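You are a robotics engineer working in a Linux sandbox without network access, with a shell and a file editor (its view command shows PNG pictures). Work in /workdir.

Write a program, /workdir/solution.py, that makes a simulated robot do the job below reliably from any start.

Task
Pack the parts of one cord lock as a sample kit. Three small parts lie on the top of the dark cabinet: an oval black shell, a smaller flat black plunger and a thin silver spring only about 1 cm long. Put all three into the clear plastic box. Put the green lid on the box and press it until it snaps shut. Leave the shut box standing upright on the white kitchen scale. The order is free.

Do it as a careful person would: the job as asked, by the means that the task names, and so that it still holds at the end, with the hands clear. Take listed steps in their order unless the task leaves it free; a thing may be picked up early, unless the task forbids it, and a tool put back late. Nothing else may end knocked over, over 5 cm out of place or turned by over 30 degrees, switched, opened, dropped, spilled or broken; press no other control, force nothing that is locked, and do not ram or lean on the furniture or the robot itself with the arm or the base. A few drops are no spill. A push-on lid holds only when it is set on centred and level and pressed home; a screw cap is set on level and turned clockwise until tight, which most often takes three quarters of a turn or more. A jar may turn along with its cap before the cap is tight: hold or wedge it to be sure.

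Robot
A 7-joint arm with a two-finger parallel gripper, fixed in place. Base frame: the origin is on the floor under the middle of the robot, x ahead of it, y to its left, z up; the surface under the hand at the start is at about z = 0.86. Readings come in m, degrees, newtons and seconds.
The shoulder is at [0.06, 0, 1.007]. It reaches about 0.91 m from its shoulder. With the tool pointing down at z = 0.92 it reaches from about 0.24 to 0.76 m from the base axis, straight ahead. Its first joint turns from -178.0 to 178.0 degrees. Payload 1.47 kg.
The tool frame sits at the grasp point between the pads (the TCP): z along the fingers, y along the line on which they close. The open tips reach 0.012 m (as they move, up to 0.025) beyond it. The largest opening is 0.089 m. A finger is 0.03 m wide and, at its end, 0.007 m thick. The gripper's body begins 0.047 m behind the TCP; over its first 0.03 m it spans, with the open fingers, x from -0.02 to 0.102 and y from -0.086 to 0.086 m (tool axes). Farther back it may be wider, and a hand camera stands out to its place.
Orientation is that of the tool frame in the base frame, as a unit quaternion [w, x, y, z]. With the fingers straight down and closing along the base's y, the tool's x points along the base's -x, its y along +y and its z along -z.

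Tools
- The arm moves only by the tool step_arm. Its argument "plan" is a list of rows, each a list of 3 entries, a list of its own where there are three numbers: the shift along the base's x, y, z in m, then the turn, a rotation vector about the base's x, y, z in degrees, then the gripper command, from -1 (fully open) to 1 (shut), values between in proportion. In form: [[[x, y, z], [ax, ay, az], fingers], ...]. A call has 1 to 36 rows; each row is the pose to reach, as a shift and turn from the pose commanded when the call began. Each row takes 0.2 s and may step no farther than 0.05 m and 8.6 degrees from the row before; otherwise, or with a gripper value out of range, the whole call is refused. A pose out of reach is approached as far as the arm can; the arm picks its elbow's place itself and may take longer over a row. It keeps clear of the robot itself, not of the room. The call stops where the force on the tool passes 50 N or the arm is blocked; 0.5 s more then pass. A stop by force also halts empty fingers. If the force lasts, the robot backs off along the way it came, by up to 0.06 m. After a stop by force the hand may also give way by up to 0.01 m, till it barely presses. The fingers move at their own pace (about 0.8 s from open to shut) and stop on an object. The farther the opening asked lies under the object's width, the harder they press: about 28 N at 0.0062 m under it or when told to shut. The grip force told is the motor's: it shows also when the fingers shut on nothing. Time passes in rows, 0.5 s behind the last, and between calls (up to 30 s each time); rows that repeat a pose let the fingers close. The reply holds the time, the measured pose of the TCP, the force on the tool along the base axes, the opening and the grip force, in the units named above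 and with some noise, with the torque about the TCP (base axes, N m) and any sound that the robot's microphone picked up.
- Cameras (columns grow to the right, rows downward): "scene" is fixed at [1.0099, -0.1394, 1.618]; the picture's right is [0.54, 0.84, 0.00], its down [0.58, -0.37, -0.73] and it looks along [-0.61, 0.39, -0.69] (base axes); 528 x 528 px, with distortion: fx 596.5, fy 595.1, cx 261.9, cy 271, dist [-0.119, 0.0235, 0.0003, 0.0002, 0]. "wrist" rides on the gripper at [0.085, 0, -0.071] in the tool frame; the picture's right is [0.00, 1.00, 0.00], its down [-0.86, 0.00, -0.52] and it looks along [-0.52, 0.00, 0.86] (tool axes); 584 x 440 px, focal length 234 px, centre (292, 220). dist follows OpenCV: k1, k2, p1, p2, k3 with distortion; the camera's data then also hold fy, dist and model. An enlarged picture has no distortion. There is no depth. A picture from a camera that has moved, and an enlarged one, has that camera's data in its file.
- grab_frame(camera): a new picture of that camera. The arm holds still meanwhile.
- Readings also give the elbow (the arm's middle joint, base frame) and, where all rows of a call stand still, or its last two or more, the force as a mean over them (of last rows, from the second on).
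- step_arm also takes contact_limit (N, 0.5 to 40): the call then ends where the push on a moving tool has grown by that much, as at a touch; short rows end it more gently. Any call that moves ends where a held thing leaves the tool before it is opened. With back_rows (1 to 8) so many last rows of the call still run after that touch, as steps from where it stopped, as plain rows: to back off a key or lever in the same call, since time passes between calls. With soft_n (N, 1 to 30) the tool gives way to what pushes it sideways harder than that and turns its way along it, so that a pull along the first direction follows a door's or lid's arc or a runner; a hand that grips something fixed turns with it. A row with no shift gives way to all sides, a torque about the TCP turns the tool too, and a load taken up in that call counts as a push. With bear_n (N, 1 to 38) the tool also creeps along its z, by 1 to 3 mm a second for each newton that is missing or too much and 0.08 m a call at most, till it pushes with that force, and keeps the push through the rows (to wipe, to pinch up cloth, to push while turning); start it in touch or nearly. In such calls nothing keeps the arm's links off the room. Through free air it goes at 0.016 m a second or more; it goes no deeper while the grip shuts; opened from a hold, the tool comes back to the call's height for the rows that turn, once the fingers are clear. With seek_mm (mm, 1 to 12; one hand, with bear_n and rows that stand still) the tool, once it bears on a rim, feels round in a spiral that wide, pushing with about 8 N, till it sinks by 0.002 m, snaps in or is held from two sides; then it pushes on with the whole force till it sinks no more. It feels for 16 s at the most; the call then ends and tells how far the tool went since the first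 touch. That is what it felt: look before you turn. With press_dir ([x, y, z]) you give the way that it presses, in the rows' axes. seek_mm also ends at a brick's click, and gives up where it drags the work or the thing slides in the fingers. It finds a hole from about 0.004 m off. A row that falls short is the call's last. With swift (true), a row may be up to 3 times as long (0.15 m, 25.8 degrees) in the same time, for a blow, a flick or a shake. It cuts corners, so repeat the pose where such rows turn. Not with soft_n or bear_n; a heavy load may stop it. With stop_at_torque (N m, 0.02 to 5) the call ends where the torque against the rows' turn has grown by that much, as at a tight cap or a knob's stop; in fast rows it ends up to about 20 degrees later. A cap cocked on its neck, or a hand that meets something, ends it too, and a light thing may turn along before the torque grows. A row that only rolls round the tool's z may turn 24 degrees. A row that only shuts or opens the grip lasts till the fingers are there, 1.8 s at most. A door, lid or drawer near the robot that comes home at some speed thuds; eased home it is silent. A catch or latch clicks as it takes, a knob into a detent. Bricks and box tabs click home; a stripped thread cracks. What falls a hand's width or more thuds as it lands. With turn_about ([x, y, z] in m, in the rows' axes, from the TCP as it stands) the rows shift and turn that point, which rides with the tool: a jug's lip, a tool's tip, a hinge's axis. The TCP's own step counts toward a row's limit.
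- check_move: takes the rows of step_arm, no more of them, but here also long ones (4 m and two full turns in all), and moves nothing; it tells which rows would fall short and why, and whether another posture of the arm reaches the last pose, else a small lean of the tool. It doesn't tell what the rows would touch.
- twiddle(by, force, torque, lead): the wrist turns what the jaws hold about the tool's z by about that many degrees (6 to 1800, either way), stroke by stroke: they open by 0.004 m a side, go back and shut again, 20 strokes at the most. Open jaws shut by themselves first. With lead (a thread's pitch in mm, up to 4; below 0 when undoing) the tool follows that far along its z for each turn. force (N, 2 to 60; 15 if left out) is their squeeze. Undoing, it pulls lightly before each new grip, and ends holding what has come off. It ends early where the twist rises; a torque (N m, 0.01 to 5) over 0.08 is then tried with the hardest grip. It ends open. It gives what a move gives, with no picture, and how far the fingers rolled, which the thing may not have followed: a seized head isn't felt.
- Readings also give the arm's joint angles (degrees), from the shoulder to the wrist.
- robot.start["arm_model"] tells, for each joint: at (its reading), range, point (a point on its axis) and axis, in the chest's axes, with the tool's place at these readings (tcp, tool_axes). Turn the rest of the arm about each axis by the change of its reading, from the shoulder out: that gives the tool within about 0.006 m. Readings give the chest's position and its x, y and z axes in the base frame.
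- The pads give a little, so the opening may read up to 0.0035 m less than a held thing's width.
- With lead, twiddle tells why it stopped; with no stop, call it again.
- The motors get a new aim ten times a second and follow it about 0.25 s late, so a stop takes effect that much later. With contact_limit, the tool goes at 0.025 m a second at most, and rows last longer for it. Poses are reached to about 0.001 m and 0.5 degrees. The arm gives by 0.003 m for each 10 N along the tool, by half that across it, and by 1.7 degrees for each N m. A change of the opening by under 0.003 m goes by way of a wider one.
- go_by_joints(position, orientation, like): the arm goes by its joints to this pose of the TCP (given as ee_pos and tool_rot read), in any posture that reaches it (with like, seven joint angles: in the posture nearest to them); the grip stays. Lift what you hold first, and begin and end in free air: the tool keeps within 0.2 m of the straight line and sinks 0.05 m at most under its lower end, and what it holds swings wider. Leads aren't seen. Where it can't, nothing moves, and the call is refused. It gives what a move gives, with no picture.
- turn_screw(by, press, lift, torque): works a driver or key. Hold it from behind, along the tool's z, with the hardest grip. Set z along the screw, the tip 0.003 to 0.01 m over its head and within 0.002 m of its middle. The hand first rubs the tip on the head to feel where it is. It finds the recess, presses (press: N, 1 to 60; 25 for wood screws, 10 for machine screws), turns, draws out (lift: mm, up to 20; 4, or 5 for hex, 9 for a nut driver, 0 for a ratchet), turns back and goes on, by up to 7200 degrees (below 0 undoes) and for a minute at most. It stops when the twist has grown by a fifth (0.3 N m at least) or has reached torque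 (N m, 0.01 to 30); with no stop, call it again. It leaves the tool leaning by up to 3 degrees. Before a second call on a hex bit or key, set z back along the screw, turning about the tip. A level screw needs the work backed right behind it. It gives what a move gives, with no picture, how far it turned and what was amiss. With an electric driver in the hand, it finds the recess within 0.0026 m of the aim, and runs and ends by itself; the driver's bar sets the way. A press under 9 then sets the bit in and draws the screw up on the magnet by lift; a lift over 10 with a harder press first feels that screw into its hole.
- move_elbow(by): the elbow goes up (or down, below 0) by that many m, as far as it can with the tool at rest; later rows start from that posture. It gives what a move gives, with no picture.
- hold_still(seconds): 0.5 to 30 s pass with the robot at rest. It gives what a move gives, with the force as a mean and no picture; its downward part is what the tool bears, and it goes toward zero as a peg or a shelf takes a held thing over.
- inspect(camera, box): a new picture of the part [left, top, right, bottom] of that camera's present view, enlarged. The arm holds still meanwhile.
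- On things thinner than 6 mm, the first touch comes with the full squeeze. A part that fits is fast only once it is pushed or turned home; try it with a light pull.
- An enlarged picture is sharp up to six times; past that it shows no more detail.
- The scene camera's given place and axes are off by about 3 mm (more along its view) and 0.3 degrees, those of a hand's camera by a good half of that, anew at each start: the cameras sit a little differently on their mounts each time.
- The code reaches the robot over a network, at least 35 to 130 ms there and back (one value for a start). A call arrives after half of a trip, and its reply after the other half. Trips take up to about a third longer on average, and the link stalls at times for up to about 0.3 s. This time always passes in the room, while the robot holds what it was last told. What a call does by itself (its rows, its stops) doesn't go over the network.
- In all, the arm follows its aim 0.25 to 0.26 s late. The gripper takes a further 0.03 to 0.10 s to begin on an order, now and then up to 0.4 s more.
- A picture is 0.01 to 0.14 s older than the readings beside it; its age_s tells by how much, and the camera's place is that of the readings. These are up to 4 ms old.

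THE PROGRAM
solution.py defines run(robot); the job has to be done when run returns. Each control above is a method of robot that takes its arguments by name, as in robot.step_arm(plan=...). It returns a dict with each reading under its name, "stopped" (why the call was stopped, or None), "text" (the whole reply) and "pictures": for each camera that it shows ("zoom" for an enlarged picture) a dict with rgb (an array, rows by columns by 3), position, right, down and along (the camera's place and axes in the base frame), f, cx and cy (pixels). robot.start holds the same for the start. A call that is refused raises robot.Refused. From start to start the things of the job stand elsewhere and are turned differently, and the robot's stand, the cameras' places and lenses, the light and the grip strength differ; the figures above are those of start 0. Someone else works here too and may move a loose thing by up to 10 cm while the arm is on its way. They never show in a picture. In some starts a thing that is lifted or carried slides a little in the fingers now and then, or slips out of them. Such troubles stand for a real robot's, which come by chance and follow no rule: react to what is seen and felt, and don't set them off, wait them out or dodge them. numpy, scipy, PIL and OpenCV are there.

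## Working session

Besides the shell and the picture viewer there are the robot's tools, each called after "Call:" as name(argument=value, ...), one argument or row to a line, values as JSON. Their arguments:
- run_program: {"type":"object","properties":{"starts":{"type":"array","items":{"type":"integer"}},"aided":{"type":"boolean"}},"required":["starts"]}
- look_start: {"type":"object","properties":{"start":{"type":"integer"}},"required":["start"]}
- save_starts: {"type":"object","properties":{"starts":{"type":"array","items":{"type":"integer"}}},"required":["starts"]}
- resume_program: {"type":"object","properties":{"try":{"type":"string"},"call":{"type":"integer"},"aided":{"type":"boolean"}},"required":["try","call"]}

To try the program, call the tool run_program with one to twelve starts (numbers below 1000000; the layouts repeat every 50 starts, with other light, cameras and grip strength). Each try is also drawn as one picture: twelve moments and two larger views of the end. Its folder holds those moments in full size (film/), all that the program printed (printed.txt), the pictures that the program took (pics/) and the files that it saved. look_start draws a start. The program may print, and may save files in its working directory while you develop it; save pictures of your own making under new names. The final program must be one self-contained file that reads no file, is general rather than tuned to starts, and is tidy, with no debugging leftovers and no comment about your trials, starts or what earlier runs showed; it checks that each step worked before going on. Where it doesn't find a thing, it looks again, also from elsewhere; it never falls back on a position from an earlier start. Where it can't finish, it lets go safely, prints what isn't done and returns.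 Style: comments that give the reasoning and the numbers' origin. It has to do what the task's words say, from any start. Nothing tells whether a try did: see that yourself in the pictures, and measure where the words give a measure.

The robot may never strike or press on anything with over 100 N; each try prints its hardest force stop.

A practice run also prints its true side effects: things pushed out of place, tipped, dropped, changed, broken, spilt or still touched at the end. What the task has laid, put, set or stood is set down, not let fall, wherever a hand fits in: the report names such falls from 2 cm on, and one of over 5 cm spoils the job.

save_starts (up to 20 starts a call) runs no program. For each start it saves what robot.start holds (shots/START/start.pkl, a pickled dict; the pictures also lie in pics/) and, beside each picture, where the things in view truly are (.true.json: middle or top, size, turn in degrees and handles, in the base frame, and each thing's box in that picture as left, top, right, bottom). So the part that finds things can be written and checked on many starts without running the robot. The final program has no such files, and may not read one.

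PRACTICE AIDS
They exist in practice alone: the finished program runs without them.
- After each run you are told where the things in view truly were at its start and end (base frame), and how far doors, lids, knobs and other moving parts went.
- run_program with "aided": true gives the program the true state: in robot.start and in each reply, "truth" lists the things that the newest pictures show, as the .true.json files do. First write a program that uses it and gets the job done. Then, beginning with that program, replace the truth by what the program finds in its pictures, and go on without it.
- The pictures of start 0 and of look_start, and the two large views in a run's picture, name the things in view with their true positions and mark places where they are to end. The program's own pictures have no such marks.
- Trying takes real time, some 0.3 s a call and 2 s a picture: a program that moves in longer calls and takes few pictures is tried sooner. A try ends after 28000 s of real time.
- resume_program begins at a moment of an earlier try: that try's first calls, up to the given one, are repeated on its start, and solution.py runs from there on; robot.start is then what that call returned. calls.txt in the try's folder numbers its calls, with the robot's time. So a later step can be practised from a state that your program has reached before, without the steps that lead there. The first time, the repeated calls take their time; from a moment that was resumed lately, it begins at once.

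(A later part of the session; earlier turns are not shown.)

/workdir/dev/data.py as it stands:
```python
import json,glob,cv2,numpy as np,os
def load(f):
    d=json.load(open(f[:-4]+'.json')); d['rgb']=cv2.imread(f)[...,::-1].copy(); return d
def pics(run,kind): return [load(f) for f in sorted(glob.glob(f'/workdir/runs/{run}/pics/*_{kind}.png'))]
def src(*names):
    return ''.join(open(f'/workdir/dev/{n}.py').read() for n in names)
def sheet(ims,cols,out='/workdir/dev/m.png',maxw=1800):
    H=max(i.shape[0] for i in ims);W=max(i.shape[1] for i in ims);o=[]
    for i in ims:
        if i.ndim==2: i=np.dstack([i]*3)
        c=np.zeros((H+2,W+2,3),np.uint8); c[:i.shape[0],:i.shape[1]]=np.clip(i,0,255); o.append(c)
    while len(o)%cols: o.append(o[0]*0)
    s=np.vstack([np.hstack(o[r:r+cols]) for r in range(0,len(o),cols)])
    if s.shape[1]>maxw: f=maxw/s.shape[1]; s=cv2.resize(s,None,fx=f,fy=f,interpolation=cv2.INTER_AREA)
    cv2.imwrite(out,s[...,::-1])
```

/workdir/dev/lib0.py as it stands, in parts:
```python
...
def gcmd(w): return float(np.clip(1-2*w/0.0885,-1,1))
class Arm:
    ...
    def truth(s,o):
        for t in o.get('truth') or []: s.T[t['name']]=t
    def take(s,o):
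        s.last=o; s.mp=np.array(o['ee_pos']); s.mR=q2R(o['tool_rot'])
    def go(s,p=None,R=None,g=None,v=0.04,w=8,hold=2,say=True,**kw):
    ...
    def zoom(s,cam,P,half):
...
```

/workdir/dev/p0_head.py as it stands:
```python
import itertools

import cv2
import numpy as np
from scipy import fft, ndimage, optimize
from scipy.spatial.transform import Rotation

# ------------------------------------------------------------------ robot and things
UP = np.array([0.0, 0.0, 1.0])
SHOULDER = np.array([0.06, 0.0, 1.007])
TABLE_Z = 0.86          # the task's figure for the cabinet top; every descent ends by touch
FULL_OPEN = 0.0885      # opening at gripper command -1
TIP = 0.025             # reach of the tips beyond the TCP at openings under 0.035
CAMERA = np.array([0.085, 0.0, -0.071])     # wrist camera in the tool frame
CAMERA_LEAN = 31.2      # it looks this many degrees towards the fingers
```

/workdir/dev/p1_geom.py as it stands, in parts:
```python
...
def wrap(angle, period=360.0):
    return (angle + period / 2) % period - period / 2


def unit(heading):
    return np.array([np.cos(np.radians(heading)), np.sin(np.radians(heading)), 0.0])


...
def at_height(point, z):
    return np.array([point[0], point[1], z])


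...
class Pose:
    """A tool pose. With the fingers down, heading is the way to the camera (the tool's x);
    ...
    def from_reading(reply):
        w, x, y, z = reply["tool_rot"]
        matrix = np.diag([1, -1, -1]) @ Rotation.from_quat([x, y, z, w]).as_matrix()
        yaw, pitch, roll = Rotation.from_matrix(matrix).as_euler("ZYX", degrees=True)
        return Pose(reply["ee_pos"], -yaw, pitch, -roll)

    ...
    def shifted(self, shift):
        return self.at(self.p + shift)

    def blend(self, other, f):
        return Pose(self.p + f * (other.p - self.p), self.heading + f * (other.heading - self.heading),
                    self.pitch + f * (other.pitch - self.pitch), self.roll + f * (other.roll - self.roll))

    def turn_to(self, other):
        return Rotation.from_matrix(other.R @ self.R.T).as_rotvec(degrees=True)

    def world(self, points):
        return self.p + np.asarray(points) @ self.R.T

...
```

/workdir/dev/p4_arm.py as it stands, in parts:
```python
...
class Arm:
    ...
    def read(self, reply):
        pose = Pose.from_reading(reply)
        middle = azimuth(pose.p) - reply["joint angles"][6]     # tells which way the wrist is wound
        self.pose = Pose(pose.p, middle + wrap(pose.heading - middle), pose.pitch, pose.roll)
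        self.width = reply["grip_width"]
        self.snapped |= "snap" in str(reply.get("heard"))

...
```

View /workdir/dev/m.png

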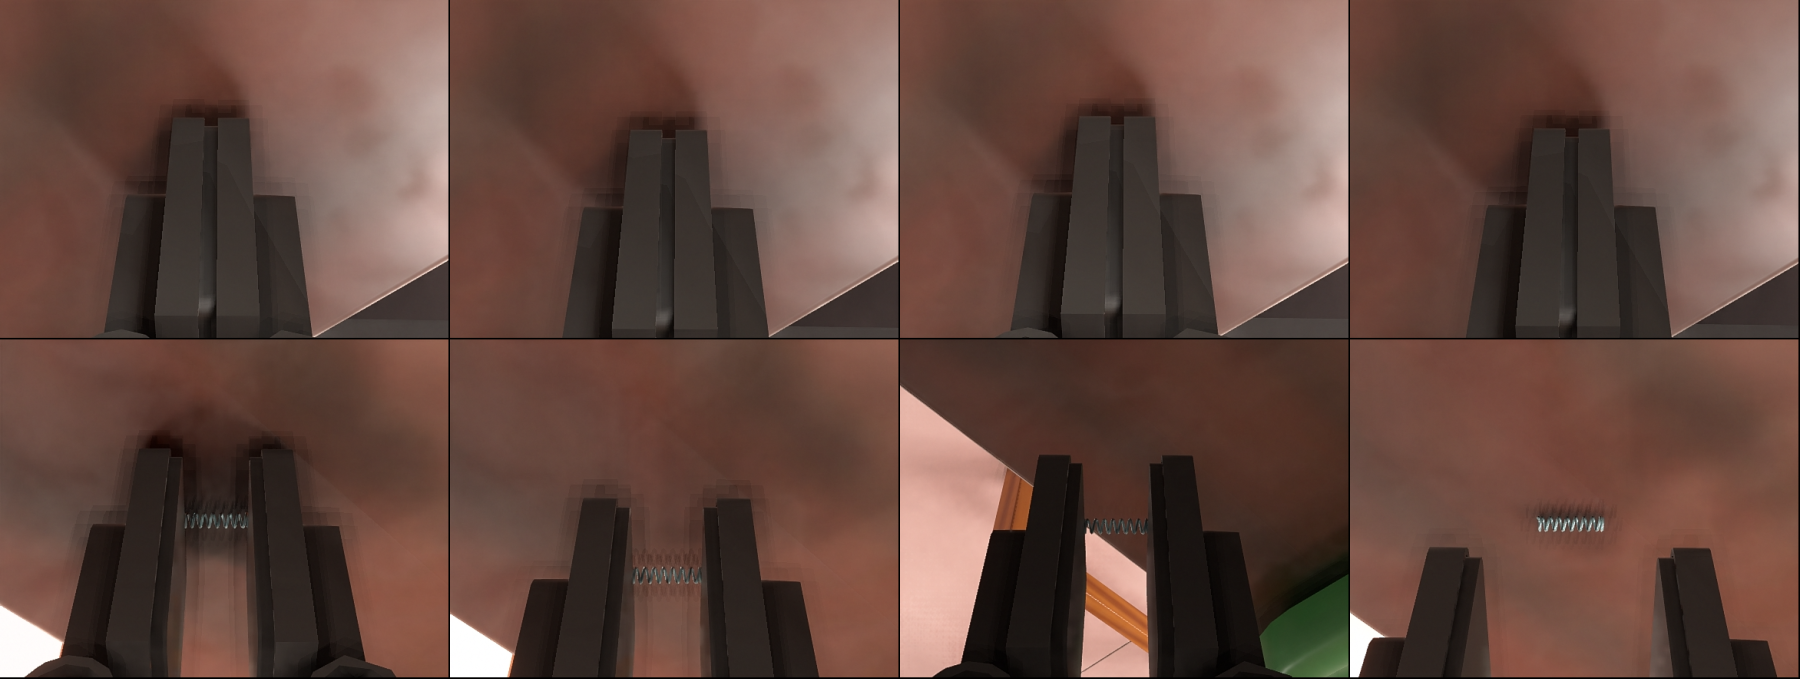

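```bash
cd /workdir; cat runs/022_start0/printed.txt | cut -c1-200; sed -n 86,110p runs/015_start0/calls.txt | tr '\n' ';'; grep -n "PUT_LID" -A28 runs/015_start0/log.txt | head -40 | cut -c1-200
```

```text
[0.0002 0.0422 0.0303]
18 (0, 0, 0) z 0.9695 lid 0.939 0 -0.7 -0.7 box moved 0.7 -2.1 0 -45.0 None 0.0121
18 (0, 1.2, 0) z 0.9695 lid 0.939 1 0.7 0.7 box moved -0.7 -0.7 0 -45.0 None 0.0121
18 STOP 15 (0, -1.2, 0) z 0.9788 lid 0.947 2 0.0 1.4 box moved 0.7 -3.5 0 -45.0 None 0.0121
18 (0, 1.2, 1) z 0.9694 lid 0.939 1 -0.7 0.7 box moved -0.7 -0.7 0 -44.0 None 0.0121
18 (0, -1.2, -1) z 0.9694 lid 0.939 1 0.0 0.0 box moved -0.7 -3.5 0 -44.0 None 0.0121
18 (0.8, 0, 0) z 0.9694 lid 0.939 1 0.0 0.0 box moved -0.0 -1.4 0 -45.0 None 0.0121
18 STOP 16 (-0.8, 0, 0) z 0.9781 lid 0.947 1 -0.7 0.7 box moved -1.4 -2.8 0 -45.0 None 0.0121
18 (0, 0, 0) z 0.9694 lid 0.939 1 -0.7 -0.7 box moved 0.7 -0.7 0 -45.0 None 0.0121
18 (0, 0, 0.7) z 0.9694 lid 0.939 1 0.0 0.0 box moved 0.7 -0.7 0 -44.0 None 0.0121
18 STOP 16 (0, 0, -0.7) z 0.9763 lid 0.945 1 0.0 0.0 box moved 0.0 0.0 0 -45.0 None 0.0121
86 189.8 s step_arm;87 191.2 s step_arm;88 196.8 s step_arm;89 197.9 s step_arm;90 199.1 s step_arm;91 200.3 s step_arm;92 200.3 s grab_frame;93 201.5 s step_arm;94 202.7 s step_arm;95 203.9 s step_arm;96 206.0 s step_arm;97 207.2 s step_arm;98 208.4 s step_arm;99 209.6 s step_arm;100 210.8 s step_arm;101 213.0 s step_arm;102 214.2 s step_arm;103 215.3 s step_arm;104 216.5 s step_arm;105 217.6 s step_arm;106 221.4 s step_arm;107 222.6 s step_arm;108 223.7 s step_arm;109 224.9 s step_arm;110 226.1 s step_arm;88:[ 78 171.4] PUT_LID 
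89-[ 80 175.2]   match box 0.63 (0.4545,0.5128,0.9200) h135.0 162.0x90.0
90-[ 80 175.2]   match box 0.63 (0.4570,0.5078,0.9380) h132.0 162.0x90.0
91-[ 80 175.2]   refine box 0.92 (0.4549,0.5084,0.9396) h134.6 162.0x90.0  err along -0.4 across 1.9 yaw -0.4 tilt 0 z [0.878, 0.939]
92-[ 82 180.0]   match lid 0.94 (0.4799,0.0874,0.8840) h45.0 170.0x98.0
93-[ 82 180.0]   match lid 0.39 (0.4599,0.0724,0.9445) h51.0 170.0x98.0
94-[ 82 180.0]   refine lid 1.00 (0.4789,0.0871,0.8834) h44.8 170.0x98.0  err along 0.7 across 0.9 yaw -0.2 tilt 0 z [0.87, 0.887]
95-[ 84 187.1]   STOP stopped in row 16: the force on the tool changed by as much as was asked; the commanded pose now lies on the row's line, as far along as the tool got
96-[ 84 187.1]   feel -0.3 xy err 1.0 at (0.4491,0.1160,0.9077) h44.9 p0.1 r-0.1 w 0.0302
97-[ 86 189.8]   grip 0.0000 -> 0.0121
98-[ 91 200.3] SEAT_LID 
99-[ 92 200.3]   refine lid 0.87 (0.4545,0.5073,0.9709) h134.0 170.0x98.0  err along -0.8 across 1.5 yaw 0.0 tilt 0 z [0.956, 0.973]
100-[ 96 206.0]   STOP stopped in row 8: the force on the tool changed by as much as was asked; the commanded pose now lies on the row's line, as far along as the tool got
101-[ 96 206.0]   feel 19.5 xy err 1.1 at (0.4264,0.4791,0.9880) h134.8 p-0.2 r-0.2 w 0.0121
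102-[101 213.0]   STOP stopped in row 8: the force on the tool changed by as much as was asked; the commanded pose now lies on the row's line, as far along as the tool got
103-[101 213.0]   feel 18.0 xy err 0.7 at (0.4239,0.4807,0.9865) h134.8 p-0.3 r0.2 w 0.0121
104-[106 221.4]   STOP stopped in row 16: the force on the tool changed by as much as was asked; the commanded pose now lies on the row's line, as far along as the tool got
105-[106 221.4]   feel 8.7 xy err 0.7 at (0.4266,0.4781,0.9772) h134.8 p0.3 r0.1 w 0.0121
106-[111 228.0]   STOP stopped in row 7: the force on the tool changed by as much as was asked; the commanded pose now lies on the row's line, as far along as the tool got
107-[111 228.0]   feel 9.3 xy err 0.4 at (0.4278,0.4794,0.9778) h134.6 p0.1 r-0.0 w 0.0121
108-[116 234.3]   STOP stopped in row 6: the force on the tool changed by as much as was asked; the commanded pose now lies on the row's line, as far along as the tool got
109-[116 234.3]   feel 9.0 xy err 0.4 at (0.4262,0.4781,0.9775) h135.1 p0.0 r-0.0 w 0.0121
110-[121 240.7]   STOP stopped in row 6: the force on the tool changed by as much as was asked; the commanded pose now lies on the row's line, as far along as the tool got
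111-[121 240.7]   feel 9.4 xy err 1.0 at (0.4277,0.4812,0.9779) h135.1 p0.1 r0.3 w 0.0121
112-[126 247.8]   STOP stopped in row 9: the force on the tool changed by as much as was asked; the commanded pose now lies on the row's line, as far along as the tool got
113-[126 247.8]   feel 8.5 xy err 1.1 at (0.4254,0.4781,0.9770) h134.6 p-0.1 r0.1 w 0.0121
114-[131 254.6]   STOP stopped in row 7: the force on the tool changed by as much as was asked; the commanded pose now lies on the row's line, as far along as the tool got
115-[131 254.6]   feel 9.1 xy err 1.7 at (0.4282,0.4800,0.9776) h134.6 p0.0 r0.1 w 0.0121
116-[136 261.3]   STOP stopped in row 7: the force on the tool changed by as much as was asked; the commanded pose now lies on the row's line, as far along as the tool got
--
171:[210 402.1] PUT_LID 
172-[212 407.7]   travel off (0.4964,0.4498,1.0800) h133.8 p14.5 r0.0 (0.5001,0.4485,1.0781) h133.9 p14.4 r0.1
173-[213 407.7]   match box 0.68 (0.5238,0.5616,0.9200) h135.0 162.0x90.0
174-[213 407.7]   match box 0.65 (0.5263,0.5541,0.9380) h135.0 162.0x90.0
175-[213 407.7]   refine box 0.69 (0.5206,0.5581,0.9401) h135.1 162.0x90.0  err along -10.4 across -82.5 yaw 0.1 tilt 0 z [0.878, 0.939]
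176-[215 411.5]   match lid 0.85 (0.4591,0.5006,0.8840) h135.0 170.0x98.0
177-[215 411.5]   match lid 0.93 (0.4541,0.5056,0.9445) h135.0 170.0x98.0
178-[215 411.5]   refine lid 1.00 (0.4540,0.5068,0.9455) h134.2 170.0x98.0  err along 0.5 across 0.9 yaw 0.2 tilt 4 z [0.927, 0.957]
179-[215 411.5] MISHAP the lid is out of reach
180-[215 411.5] LET_GO 
```

```bash
cd /workdir/dev; cat e10.py | sed -n 5,21p | cut -c1-220; cat > e13.py <<'E'
def run(robot):
    a=Arm(robot); a.g=1; a.zoom('scene',[0.46,0.5,0.95],0.12)
    H=134.8; a.go(a.p+Z*0.004,Pose(a.p,H).R,say=False)
    u=unit(H); v=unit(H-90)
    piv=np.array([0,0.0428+0.046,0.0385])
    home=np.array(a.T['spare lidded box']['centre'])+v*0.004
    rng=np.random.default_rng(1); res={}
    V={'A':[(3,3.5,-5),(3,-3,-5),(-1.5,-3,-5),(-5.5,-3,0),(-5.5,-5,0)],
       'B':[(4,2,-10),(4,-3,-10),(-3,-3,-10),(-4.5,-3,-5),(-6.5,-3,0),(-6.5,-5,0)],
       'C':[(4,1,-14),(4,-4,-14),(-3,-4,-14),(-4.5,-3.5,-6),(-6.5,-3.5,0),(-6.5,-5,0)]}
    for it in range(12):
      eu,ev,ey=(rng.uniform(-1,1,3)*[1.2,1.5,0.8]).round(1)
      for name,W in V.items():
        B=a.T['spare lidded box']; c0=np.array(B['centre']); HH=H+wrap(B['yaw']-H,180)+ey
        c=at_height(c0,0.939)+(eu*u+ev*v)/1000+0.046*unit(HH-90)
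        def P(dv,h,roll=0):
            p=Pose(c+(dv*v+h*UP)/1000,HH,0,roll); return p.shifted(-p.R@piv)
        q=P(*W[0]); o=a.go(q.p,q.R,say=False,v=0.003,w=2,contact_limit=2)
        if o['stopped']: print('pre-stop',end=' '); a.go(q.p+Z*0.003,q.R,say=False); q=q.shifted(Z*0.003)
        rows=[]; s=q
        for w in [P(*w) for w in W[1:]]:
            n=int(max(np.linalg.norm(w.world(piv)-s.world(piv))/0.0015,np.linalg.norm(s.turn_to(w))/1.0))+1
            rows+=[s.blend(w,(k+1)/n) for k in range(n)]; s=w
        o=robot.step_arm(plan=[[(r.p-q.p).tolist(),q.turn_to(r).tolist(),1] for r in rows],contact_limit=2); a.take(o); a.truth(o)
        msg=''
        if o['stopped']:
            k=int(o['stopped'].split('row ')[1].split(':')[0]); a.p=a.mp.copy(); a.R=a.mR.copy(); msg=f'STOP {k}/{len(rows)} roll {Pose.from_reading(o).roll:.1f}'
        else:
            a.p=s.p; a.R=s.R; o=a.go(P(W[-1][0],-12).p,v=0.001,contact_limit=1.5,hold=0,say=False)
        L=a.T['lid']; B2=a.T['spare lidded box']; d=np.array(B2['centre'])-c0; e=np.array(L['centre'])-B2['centre']
        ok=a.mp[2]<0.9715; res.setdefault(name,[]).append(int(ok))
        print(name,(float(eu),float(ev),float(ey)),'OK' if ok else 'FAIL',msg,'z',a.mp[2],L['tilt'],round(e@u*1000,1),round(e@v*1000,1),'box',round(d@u*1000,1),round(d@v*1000,1),B2['tilt'],B2['yaw'],o.get('heard') or '',o['grip_width'])
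        if o.get('heard'): return
        if ok:
            a.go(a.p+Z*0.002,say=False,hold=0); a.go(a.p+at_height(home-B2['centre'],0),Pose(a.p,H).R,v=0.003,say=False)
        a.go(at_height(a.p,0.983+0.15*np.sin(np.radians(abs(Pose.from_reading(o).roll)))*0.5),say=False,v=0.004)
    print(res)
E
cat lib0.py p0_head.py p1_geom.py e13.py > ../solution.py
```

```text
    def rel():
        L=a.T['lid'];B=a.T['spare lidded box']; d=np.array(L['centre'])-B['centre']
        return f"du={d@u*1000:.1f} dv={d@v*1000:.1f} z={L['centre'][2]} tilt={L['tilt']} yaw={L['yaw']} box={B['centre']} {B['tilt']} {B['yaw']}"
    a.go(a.p+Z*0.003,say=False)
    for du,dv in [(0,1.5),(0,-2),(1,1),(-1,-1),(0,0),(0,2.5)]:
        d=np.array(a.T['spare lidded box']['centre'])-a.T['lid']['centre']; d[2]=0
        a.go(a.p+d+(du*u+dv*v)/1000,Pose(a.p,H+wrap(a.T['spare lidded box']['yaw']-H,180)).R,say=False)
        a.go(at_height(a.p,0.966),v=0.001,contact_limit=1.5,hold=0,say=False); print((du,dv),'touch',rel())
        if a.mp[2]>0.973:
            if MODE=='seek': o=robot.step_arm(plan=[[[0,0,0],[0,0,0],1]]*3,bear_n=3,seek_mm=4)
            else:
                t=np.sqrt(np.arange(1,37)/36); rows=[[(0.003*s*(np.cos(s*20)*u+np.sin(s*20)*v)).tolist(),[0,0,0],1] for s in t]
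                o=robot.step_arm(plan=rows,bear_n=2)
            a.take(o); a.truth(o); a.p=a.mp.copy(); a.R=a.mR.copy()
            print('    ->',rel(),o['time'],o['ee_pos'][2],o['wrist_force'],o['grip_width'],o.get('heard'),(o['stopped'] or '')[:250])
            if o.get('heard'): break
        a.go(at_height(a.p,0.981),v=0.003,say=False)
```

Call:
resume_program(
  try="015_start0",
  call=106,
  aided=true,
)

```text
start 0: the program ran to its end; ended at 632 s after 200 calls; force stops 0; side effects: none; picture: runs/024_start0/film.png
truly, at the start (base frame, m): cord lock shell middle [0.32, 0.202, 0.863], turned 152.0 degrees; spare lidded box middle [0.639, 0.226, 0.89], turned 142.0 degrees; cord lock plunger middle [0.424, 0.358, 0.862], turned 102.0 degrees; kitchen scale pan top [0.478, 0.523, 0.878], turned -45.0 degrees; lid middle [0.479, 0.086, 0.878], turned 45.0 degrees
truly, at the end (base frame, m): spare lidded box middle [0.461, 0.509, 0.908], turned -45.0 degrees; lid middle [0.461, 0.51, 0.939], turned 135.0 degrees; kitchen scale tare button middle [0.443, 0.411, 0.879], slid to -0.0 (shut 0.0, open 0.002); kitchen scale middle [0.465, 0.51, 0.869], turned -45.0 degrees
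truly, parts that move: kitchen scale tare button slides from 0 (shut) to 2 (open) mm: -0 at the start, -0 to -0 on the way, -0 at the end
 -0.6, -0.1) FAIL STOP 17/17 roll 0.4 z 0.9753 2 -0.0 -4.2 box 0.7 -0.7 0 -45.0  0.0121
B (1.1, -0.6, -0.1) FAIL STOP 20/22 roll -1.4 z 0.9776 1 0.7 -0.7 box 1.4 -4.2 0 -45.0  0.0121
C (1.1, -0.6, -0.1) FAIL STOP 25/26 roll 0.4 z 0.9746 3 -0.0 -2.8 box 1.4 -4.2 0 -45.0  0.0121
A (0.8, -0.3, 0.1) FAIL STOP 7/17 roll -4.8 z 0.9838 6 0.7 3.5 box 0.0 0.0 0 -45.0  0.0121
B (0.8, -0.3, 0.1) OK  z 0.9698 0 0.7 -0.7 box 0.7 -6.4 0 -45.0  0.0121
C (0.8, -0.3, 0.1) OK  z 0.9698 1 1.4 -0.0 box -0.0 -8.5 0 -45.0  0.0121
A (-1.1, 0.8, 0.1) OK  z 0.9699 1 0.7 0.7 box -2.1 -6.4 0 -45.0  0.0121
B (-1.1, 0.8, 0.1) FAIL STOP 10/22 roll -8.9 z 0.99 0 -0.7 0.7 box -1.4 -5.7 0 -45.0  0.0
C (-1.1, 0.8, 0.1) OK  z 0.9712 0 0.0 0.0 box -0.7 0.7 0 -45.0  0.0
A (-0.4, 0.9, -0.3) OK  z 0.9713 0 0.0 0.0 box 0.0 0.0 0 -45.0  0.0
B (-0.4, 0.9, -0.3) OK  z 0.9712 0 0.7 0.7 box 0.0 0.0 0 -45.0  0.0
C (-0.4, 0.9, -0.3) OK  z 0.9714 0 -0.7 0.7 box 0.7 -0.7 0 -45.0  0.0
A (-0.1, -1.1, -0.2) OK  z 0.9706 0 0.0 0.0 box 0.0 1.4 0 -45.0  0.0
B (-0.1, -1.1, -0.2) OK  z 0.9712 0 0.0 0.0 box 0.0 0.0 0 -45.0  0.0
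C (-0.1, -1.1, -0.2) OK  z 0.9712 0 0.0 0.0 box 0.0 0.0 0 -45.0  0.0
A (-0.7, -0.7, 0.4) OK  z 0.9712 0 0.0 0.0 box 0.0 0.0 0 -45.0  0.0
B (-0.7, -0.7, 0.4) OK  z 0.9707 0 0.0 0.0 box 0.0 0.0 0 -45.0  0.0
C (-0.7, -0.7, 0.4) OK  z 0.9712 0 -0.7 0.7 box 0.0 0.0 0 -45.0  0.0
A (-0.5, -0.0, 0.8) OK  z 0.9712 0 -0.7 0.7 box 0.0 0.0 0 -45.0  0.0
B (-0.5, -0.0, 0.8) OK  z 0.9714 0 -0.7 0.7 box 0.0 0.0 0 -45.0  0.0
C (-0.5, -0.0, 0.8) OK  z 0.9708 0 0.0 0.0 box -0.7 0.7 0 -45.0  0.0
A (1.1, 0.7, 0.1) OK  z 0.9713 0 0.0 0.0 box 0.0 0.0 0 -45.0  0.0
B (1.1, 0.7, 0.1) OK  z 0.9714 0 0.0 0.0 box 0.0 0.0 0 -45.0  0.0
C (1.1, 0.7, 0.1) OK  z 0.9714 0 0.0 0.0 box 0.0 0.0 0 -45.0  0.0
A (-0.5, -1.0, 0.8) OK  z 0.9714 0 0.0 0.0 box 0.0 0.0 0 -45.0  0.0
B (-0.5, -1.0, 0.8) OK  z 0.9712 0 0.0 0.0 box 0.0 0.0 0 -45.0  0.0
C (-0.5, -1.0, 0.8) OK  z 0.9705 0 0.7 0.7 box 0.0 0.0 0 -45.0  0.0
A (0.0, -1.2, 0.2) OK  z 0.971 0 0.0 0.0 box 0.7 0.7 0 -45.0  0.0
B (0.0, -1.2, 0.2) OK  z 0.9706 0 0.0 0.0 box 0.0 0.0 0 -45.0  0.0
C (0.0, -1.2, 0.2) OK  z 0.97 0 0.0 0.0 box 0.0 0.0 0 -45.0  0.0
A (0.7, 0.3, 0.7) FAIL  z 0.9715 0 0.0 0.0 box 0.0 0.0 0 -45.0  0.0
B (0.7, 0.3, 0.7) OK  z 0.9712 0 0.0 0.0 box 0.0 0.0 0 -45.0  0.0
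C (0.7, 0.3, 0.7) OK  z 0.9712 0 0.7 0.7 box -0.7 0.7 0 -45.0  0.0
{'A': [1, 0, 0, 1, 1, 1, 1, 1, 1, 1, 1, 0], 'B': [1, 0, 1, 0, 1, 1, 1, 1, 1, 1, 1, 1], 'C': [0, 0, 1, 1, 1, 1, 1, 1, 1, 1, 1, 1]}
```

```bash
cd /workdir; head -12 runs/024_start0/printed.txt | cut -c1-200; ls runs/024_start0/film | head -3; python - <<'E'
import sys; sys.path.insert(0,'dev')
from data import *
import glob
fs=sorted(glob.glob('/workdir/runs/024_start0/pics/*'))
print(len(fs),fs[:3],fs[-3:])
E
```

```text
A (0.0, 1.4, -0.6) OK  z 0.9698 0 0.7 0.7 box 0.7 -5.0 0 -45.0  0.0121
B (0.0, 1.4, -0.6) OK  z 0.9695 0 0.0 0.0 box -0.0 -4.2 0 -45.0  0.0121
pre-stop C (0.0, 1.4, -0.6) FAIL STOP 24/28 roll -1.0 z 0.9767 0 0.0 0.0 box -0.0 -4.2 0 -45.0  0.0121
A (1.1, -0.6, -0.1) FAIL STOP 17/17 roll 0.4 z 0.9753 2 -0.0 -4.2 box 0.7 -0.7 0 -45.0  0.0121
B (1.1, -0.6, -0.1) FAIL STOP 20/22 roll -1.4 z 0.9776 1 0.7 -0.7 box 1.4 -4.2 0 -45.0  0.0121
C (1.1, -0.6, -0.1) FAIL STOP 25/26 roll 0.4 z 0.9746 3 -0.0 -2.8 box 1.4 -4.2 0 -45.0  0.0121
A (0.8, -0.3, 0.1) FAIL STOP 7/17 roll -4.8 z 0.9838 6 0.7 3.5 box 0.0 0.0 0 -45.0  0.0121
B (0.8, -0.3, 0.1) OK  z 0.9698 0 0.7 -0.7 box 0.7 -6.4 0 -45.0  0.0121
C (0.8, -0.3, 0.1) OK  z 0.9698 1 1.4 -0.0 box -0.0 -8.5 0 -45.0  0.0121
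A (-1.1, 0.8, 0.1) OK  z 0.9699 1 0.7 0.7 box -2.1 -6.4 0 -45.0  0.0121
B (-1.1, 0.8, 0.1) FAIL STOP 10/22 roll -8.9 z 0.99 0 -0.7 0.7 box -1.4 -5.7 0 -45.0  0.0
C (-1.1, 0.8, 0.1) OK  z 0.9712 0 0.0 0.0 box -0.7 0.7 0 -45.0  0.0
00_218s.png
01_234s.png
02_262s.png
4 ['/workdir/runs/024_start0/pics/138_scene.json', '/workdir/runs/024_start0/pics/138_scene.png', '/workdir/runs/024_start0/pics/139_zoom.json'] ['/workdir/runs/024_start0/pics/138_scene.png', '/workdir/runs/024_start0/pics/139_zoom.json', '/workdir/runs/024_start0/pics/139_zoom.png']
```

```bash
cd /workdir/dev; cat > e14.py <<'E'
def run(robot):
    a=Arm(robot); a.g=1; a.zoom('scene',[0.46,0.5,0.95],0.12)
    H=134.8; a.go(a.p+Z*0.004,Pose(a.p,H).R,say=False)
    u=unit(H); v=unit(H-90)
    home=np.array(a.T['spare lidded box']['centre'])+v*0.004
    rng=np.random.default_rng(2)
    def rel():
        L=a.T['lid'];B=a.T['spare lidded box']; d=np.array(L['centre'])-B['centre']
        return f"[du={d@u*1000:.1f} dv={d@v*1000:.1f} z={L['centre'][2]} tilt={L['tilt']} {a.last.get('heard') or ''}]"
    for it in range(14):
        eu,ev,ey=(rng.uniform(-1,1,3)*[1.0,1.2,0.8]).round(1); ev-=2.0
        B=a.T['spare lidded box']; c0=np.array(B['centre']); HH=H+wrap(B['yaw']-H,180)+ey
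        c=at_height(c0,0.9785)+(eu*u+ev*v)/1000-0.0428*unit(HH-90)
        a.go(c+Z*0.004,Pose(c,HH).R,say=False,v=0.003)
        o=a.go(c-Z*0.012,v=0.001,hold=0,contact_limit=1.5,say=False)
        print((float(eu),round(float(ev),1),float(ey)),'touch',a.mp[2],rel(),end=' ')
        a.go(g=gcmd(0.02),hold=3,say=False); a.go(at_height(a.p,0.988),v=0.004,say=False); print('free',rel(),end=' ')
        if it==0: a.zoom('scene',[0.46,0.5,0.95],0.1)
        if a.T['lid']['centre'][2]>0.940:
            out=at_height(c0,0.988)-v*(0.049+0.007+0.006)
            a.go(out,g=1,v=0.01,say=False); a.go(at_height(out,0.9645),v=0.008,say=False,hold=1)
            o=a.go(a.p+v*0.009,v=0.001,say=False,contact_limit=3); print('push',rel(),bool(o['stopped']),end=' ')
            a.go(a.p-v*0.005,say=False,hold=0); a.go(at_height(a.p,0.988),v=0.008,say=False)
        d=np.array(a.T['spare lidded box']['centre'])-c0; print('box',round(d@u*1000,1),round(d@v*1000,1),a.T['spare lidded box']['yaw'],end=' ')
        L=a.T['lid']; ok=L['centre'][2]<=0.940; print('OK' if ok else 'FAIL',end=' ')
        if not ok: a.zoom('scene',[0.46,0.5,0.95],0.1)
        HH=H+wrap(L['yaw']-H,180); p=at_height(L['centre'],0.988)-0.042*unit(HH-90)
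        a.go(p,Pose(p,HH).R,g=gcmd(0.026),v=0.01,say=False)
        o=a.go(at_height(p,0.962),v=0.0015,hold=0,contact_limit=1.0,say=False)
        a.go(a.p+Z*0.0005,say=False,hold=0); o=a.go(g=1,hold=3,say=False); print('regrip',a.mp[2],o['grip_width'],rel())
        if o['grip_width']<0.005 or 'snap' in str(o.get('heard')): return
        a.go(a.p+Z*0.003,say=False,hold=0); a.go(a.p+at_height(home-a.T['spare lidded box']['centre'],0),Pose(a.p,H).R,v=0.003,say=False)
        a.go(at_height(a.p,0.983),say=False,v=0.004)
E
cat lib0.py p0_head.py p1_geom.py e14.py > ../solution.py
```

```text
(no output)
```

Call:
resume_program(
  try="015_start0",
  call=106,
  aided=true,
)

```text
start 0: the program ran to its end; ended at 504 s after 164 calls; force stops 0; side effects: box/cap is still touched; picture: runs/025_start0/film.png
truly, at the start (base frame, m): cord lock shell middle [0.32, 0.202, 0.863], turned 152.0 degrees; spare lidded box middle [0.639, 0.226, 0.89], turned 142.0 degrees; cord lock plunger middle [0.424, 0.358, 0.862], turned 102.0 degrees; kitchen scale pan top [0.478, 0.523, 0.878], turned -45.0 degrees; lid middle [0.479, 0.086, 0.878], turned 45.0 degrees
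truly, at the end (base frame, m): spare lidded box middle [0.46, 0.511, 0.923], turned -45.0 degrees; lid middle [0.46, 0.511, 0.954], turned 135.0 degrees; kitchen scale middle [0.465, 0.51, 0.869], turned -45.0 degrees; kitchen scale tare button middle [0.443, 0.411, 0.879], slid to -0.0 (shut 0.0, open 0.002)
truly, parts that move: kitchen scale tare button slides from 0 (shut) to 2 (open) mm: -0 at the start, -0 to -0 on the way, -0 at the end
0.5) touch 0.9781 [du=1.4 dv=-1.4 z=0.948 tilt=0 ] free [du=-0.7 dv=-0.7 z=0.942 tilt=4 ] push [du=0.0 dv=0.0 z=0.939 tilt=0 ] False box 0.7 2.1 -45.0 OK regrip 0.9696 0.0118 [du=0.0 dv=0.0 z=0.939 tilt=0 ]
(-0.8, -1.8, 0.4) touch 0.9699 [du=0.0 dv=0.0 z=0.939 tilt=0 ] free [du=0.0 dv=0.0 z=0.939 tilt=0 ] box -0.7 -2.1 -45.0 OK regrip 0.9686 0.012 [du=0.0 dv=0.0 z=0.939 tilt=0 ]
(-0.6, -3.1, -0.4) touch 0.9684 [du=0.0 dv=0.0 z=0.939 tilt=0 ] free [du=0.0 dv=0.0 z=0.939 tilt=0 ] box -1.4 -1.4 -45.0 OK regrip 0.9687 0.0118 [du=0.0 dv=0.0 z=0.939 tilt=0 ]
(0.3, -1.9, -0.6) touch 0.9686 [du=0.0 dv=0.0 z=0.939 tilt=0 ] free [du=0.0 dv=0.0 z=0.939 tilt=0 ] box -0.0 -1.4 -46.0 OK regrip 0.9694 0.0119 [du=0.0 dv=0.0 z=0.939 tilt=0 ]
(-0.1, -1.6, -0.1) touch 0.9696 [du=0.0 dv=0.0 z=0.939 tilt=0 ] free [du=0.0 dv=0.0 z=0.939 tilt=0 ] box 0.7 -0.7 -45.0 OK regrip 0.9687 0.0122 [du=-0.7 dv=-0.7 z=0.939 tilt=0 ]
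(0.3, -0.9, 0.3) touch 0.9689 [du=0.0 dv=0.0 z=0.939 tilt=0 ] free [du=0.0 dv=0.0 z=0.939 tilt=0 ] box 0.7 -0.7 -45.0 OK regrip 0.9694 0.012 [du=0.0 dv=0.0 z=0.939 tilt=0 ]
(-0.2, -2.8, -0.2) touch 0.9694 [du=0.0 dv=0.0 z=0.939 tilt=0 ] free [du=0.0 dv=0.0 z=0.939 tilt=0 ] box -0.0 -1.4 -45.0 OK regrip 0.9686 0.0121 [du=0.0 dv=0.0 z=0.939 tilt=0 ]
(0.0, -1.1, 0.4) touch 0.9685 [du=-0.7 dv=-0.7 z=0.939 tilt=0 ] free [du=-0.7 dv=-0.7 z=0.939 tilt=0 ] box 0.7 -0.7 -45.0 OK regrip 0.9695 0.012 [du=0.0 dv=0.0 z=0.939 tilt=0 ]
(-0.4, -1.0, -0.0) touch 0.9694 [du=0.0 dv=0.0 z=0.939 tilt=0 ] free [du=-0.7 dv=-0.7 z=0.939 tilt=0 ] box 1.4 -0.0 -45.0 OK regrip 0.9685 0.012 [du=0.0 dv=0.0 z=0.939 tilt=0 ]
(0.4, -2.9, -0.6) touch 0.9684 [du=-0.7 dv=-0.7 z=0.939 tilt=0 ] free [du=0.0 dv=0.0 z=0.939 tilt=0 ] box 0.7 -3.5 -45.0 OK regrip 0.9693 0.012 [du=-0.7 dv=-0.7 z=0.939 tilt=0 ]
(-0.6, -1.1, 0.3) touch 0.9694 [du=-0.7 dv=-0.7 z=0.939 tilt=0 ] free [du=-0.7 dv=-0.7 z=0.939 tilt=0 ] box -1.4 0.0 -44.0 OK regrip 0.9696 0.0119 [du=0.0 dv=0.0 z=0.939 tilt=0 ]
(0.7, -1.7, -0.1) touch 0.9694 [du=0.0 dv=0.0 z=0.939 tilt=0 ] free [du=0.0 dv=0.0 z=0.939 tilt=0 ] box 2.8 -1.4 -45.0 OK regrip 0.9693 0.012 [du=0.0 dv=0.0 z=0.939 tilt=0 ]
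(0.0, -1.8, 0.6) touch 0.9694 [du=0.0 dv=0.0 z=0.939 tilt=0 ] free [du=0.0 dv=0.0 z=0.939 tilt=0 ] box -0.0 -1.4 -44.0 OK regrip 0.9694 0.0119 [du=0.0 dv=0.0 z=0.939 tilt=0 ]
(-0.1, -1.1, 0.2) touch 0.9696 [du=-0.7 dv=-0.7 z=0.939 tilt=0 ] free [du=0.0 dv=0.0 z=0.939 tilt=0 ] box 0.7 -2.1 -44.0 OK regrip 0.9685 0.0121 [du=0.0 dv=0.0 z=0.939 tilt=0 ]
```

```bash
cd /workdir/dev; head -2 ../runs/025_start0/printed.txt | cut -c1-330; sed -i 's/o=a.go(at_height(p,0.962),v=0.0015,hold=0,contact_limit=1.0,say=False)/o=a.go(at_height(p,0.9705),v=0.003,say=False)/; s/a.go(a.p+Z\*0.0005,say=False,hold=0); o=a.go(g=1/o=a.go(g=1/; s/0.9785)+(eu/0.9795)+(eu/' e14.py
python - <<'E'
s=open('/workdir/dev/e14.py').read()
s=s.replace("        a.go(at_height(a.p,0.983),say=False,v=0.004)\n","        a.go(at_height(a.p,0.984),say=False,v=0.004)\n        if a.T['spare lidded box']['centre'][2]>0.912: print('box lifted'); return\n")
s=s.replace("o=a.go(c-Z*0.012,","o=a.go(c-Z*0.008,")
open('/workdir/dev/e14.py','w').write(s)
E
cat lib0.py p0_head.py p1_geom.py e14.py > ../solution.py
```

```text
(-0.5, -2.5, 0.5) touch 0.9781 [du=1.4 dv=-1.4 z=0.948 tilt=0 ] free [du=-0.7 dv=-0.7 z=0.942 tilt=4 ] push [du=0.0 dv=0.0 z=0.939 tilt=0 ] False box 0.7 2.1 -45.0 OK regrip 0.9696 0.0118 [du=0.0 dv=0.0 z=0.939 tilt=0 ]
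(-0.8, -1.8, 0.4) touch 0.9699 [du=0.0 dv=0.0 z=0.939 tilt=0 ] free [du=0.0 dv=0.0 z=0.939 tilt=0 ] box -0.7 -2.1 -45.0 OK regrip 0.9686 0.012 [du=0.0 dv=0.0 z=0.939 tilt=0 ]
```

Call:
resume_program(
  try="015_start0",
  call=106,
  aided=true,
)

```text
start 0: the program ran to its end; ended at 242 s after 17 calls; force stops 0; side effects: box/cap is still touched; picture: runs/026_start0/film.png
truly, at the start (base frame, m): cord lock shell middle [0.32, 0.202, 0.863], turned 152.0 degrees; spare lidded box middle [0.639, 0.226, 0.89], turned 142.0 degrees; cord lock plunger middle [0.424, 0.358, 0.862], turned 102.0 degrees; kitchen scale pan top [0.478, 0.523, 0.878], turned -45.0 degrees; lid middle [0.479, 0.086, 0.878], turned 45.0 degrees
truly, at the end (base frame, m): spare lidded box middle [0.459, 0.511, 0.908], turned -44.0 degrees; lid middle [0.458, 0.511, 0.939], turned 136.0 degrees; kitchen scale middle [0.465, 0.51, 0.869], turned -45.0 degrees; kitchen scale tare button middle [0.443, 0.411, 0.879], slid to -0.0 (shut 0.0, open 0.002)
truly, parts that move: kitchen scale tare button slides from 0 (shut) to 2 (open) mm: -0 at the start, -0 to -0 on the way, -0 at the end
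(-0.5, -2.5, 0.5) touch 0.9784 [du=-0.0 dv=-1.4 z=0.948 tilt=1 ] free [du=-0.7 dv=-0.7 z=0.942 tilt=4 ] push [du=0.0 dv=0.0 z=0.939 tilt=0 ] False box 0.0 2.8 -45.0 OK regrip 0.9712 0.0001 [du=0.7 dv=-0.7 z=0.939 tilt=0 ]
```

```bash
cd /workdir; ls runs/015_start0/pics | grep png | tr '\n' ' '; grep -n "contents" -B1 runs/015_start0/log.txt | cut -c1-400 | head -20; python - <<'E'
import sys; sys.path.insert(0,'dev')
from data import *
import glob
fs=sorted(glob.glob('/workdir/runs/015_start0/pics/*zoom.png'))
print(len(fs))
sheet([cv2.imread(f)[...,::-1] for f in fs[2:14]],4)
E
```

```text
000_scene.png 000_wrist.png 004_wrist.png 006_zoom.png 009_zoom.png 025_zoom.png 027_zoom.png 030_zoom.png 045_zoom.png 047_zoom.png 050_zoom.png 052_zoom.png 055_zoom.png 057_zoom.png 075_zoom.png 077_zoom.png 088_zoom.png 090_zoom.png 101_zoom.png 104_zoom.png 106_zoom.png 118_wrist.png 173_zoom.png 175_zoom.png 178_zoom.png 180_zoom.png 182_zoom.png 184_zoom.png 187_zoom.png 189_zoom.png 191_zoom.png 193_zoom.png 196_zoom.png 198_zoom.png 200_zoom.png 202_zoom.png 205_zoom.png 207_zoom.png 209_zoom.png 211_zoom.png 213_zoom.png 215_zoom.png 218_zoom.png 220_zoom.png 222_zoom.png 224_zoom.png 226_zoom.png 228_zoom.png 231_zoom.png 233_zoom.png 235_zoom.png 237_zoom.png 239_zoom.png 242_zoom.png 244_zoom.png 246_zoom.png 248_zoom.png 251_zoom.png 253_zoom.png 258_zoom.png 260_zoom.png 20-[ 18  43.0]   parts [plunger (0.4136,0.4406,0.8840) h48.3 16.2x11.2 err along 54.8 across 62.7 yaw 36.3 til] [plunger (0.4027,0.4561,0.8840) h-135.8 15.0x10.4 err along -53.1 across -85.1 yaw 32.2 t] [plunger (0.3942,0.4645,0.8840) h-135.5 15.0x10.8 err along -53.4 across -96.9 yaw 32.5 t] [shell (0.5325,0.5680,0.8840) h135.6 21.8x6.6 err along 104.0 across -410.3 yaw -16.4] [spring (0.5167,0.5
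21:[ 18  43.0] contents set()
--
35-[ 33  78.6]   parts [plunger (0.4132,0.4401,0.8840) h45.7 16.1x11.2 err along 51.2 across 65.0 yaw 33.7 til] [plunger (0.4023,0.4553,0.8840) h50.8 15.1x9.6 err along 61.7 across 78.3 yaw 38.8 til] [plunger (0.3942,0.4643,0.8840) h-135.4 15.4x11.1 err along -53.4 across -96.6 yaw 32.6 t] [shell (0.4427,0.5320,0.8840) h46.8 22.5x15.8 err along -0.2 across 1.7 yaw 0.8 tilt ] [shell (0.5323,0.5680,
36:[ 33  78.6] contents {'shell'}
--
53-[ 56 127.0]   parts [plunger (0.4133,0.4403,0.8840) h-135.3 16.1x11.1 err along 76.7 across -0.2 yaw -0.3 til] [plunger (0.4024,0.4556,0.8840) h51.3 15.2x9.7 err along -71.0 across 27.2 yaw 6.3 til] [plunger (0.3942,0.4644,0.8840) h45.5 15.4x10.8 err along -72.8 across 31.9 yaw 0.5 til] [plunger (0.4664,0.4955,0.8840) h45.7 16.5x12.2 err along -0.0 across 2.2 yaw 0.7 tilt ] [shell (0.4430,0.531
54:[ 56 127.0] contents {'shell', 'plunger'}
--
68-[ 67 149.1]   parts [plunger (0.4131,0.4401,0.8840) h-135.4 16.1x11.1 err along 76.9 across -0.2 yaw -0.4 til] [plunger (0.4020,0.4552,0.8840) h51.1 15.3x10.1 err along -71.7 across 27.0 yaw 6.1 til] [plunger (0.3940,0.4642,0.8840) h-135.3 15.4x10.8 err along 73.6 across -30.9 yaw -0.3 ti] [plunger (0.4662,0.4953,0.8840) h45.2 16.4x12.2 err along -0.3 across 2.2 yaw 0.2 tilt ] [shell (0.4429,0.
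69:[ 67 149.1] contents {'shell', 'plunger'}
--
86-[ 78 171.4]   parts [plunger (0.4133,0.4400,0.8840) h46.1 16.1x11.2 err along -76.8 across 1.9 yaw 1.1 tilt] [plunger (0.4020,0.4550,0.8840) h51.0 15.1x10.1 err along -71.8 across 26.7 yaw 6.0 til] [plunger (0.3941,0.4640,0.8840) h-135.6 15.0x10.8 err along 73.8 across -30.3 yaw -0.6 ti] [plunger (0.4663,0.4953,0.8840) h45.3 16.4x12.2 err along -0.3 across 2.1 yaw 0.3 tilt ] [shell (0.4429,0.53
87:[ 78 171.4] contents {'spring', 'shell', 'plunger'}
--
129-[144 271.6]   parts [shell (0.5339,0.5694,0.8660) h135.9 23.2x6.9 err along -35.7 across -92.3 yaw -0.1 t] [spring (0.5173,0.5868,0.8660) h132.2 11.9x5.5 err along 205.0 across -404.9 yaw 38.2 ] [plunger (0.5967,0.5961,0.8660) h139.3 16.0x6.9 err along -29.8 across -164.3 yaw 4.3 t] [spring (0.5389,0.6538,0.8660) h132.8 15.7x4.2 err along 235.4 across -468.2 yaw 38.8 ]
130:[144 271.6] contents {'spring', 'shell'}
57
```

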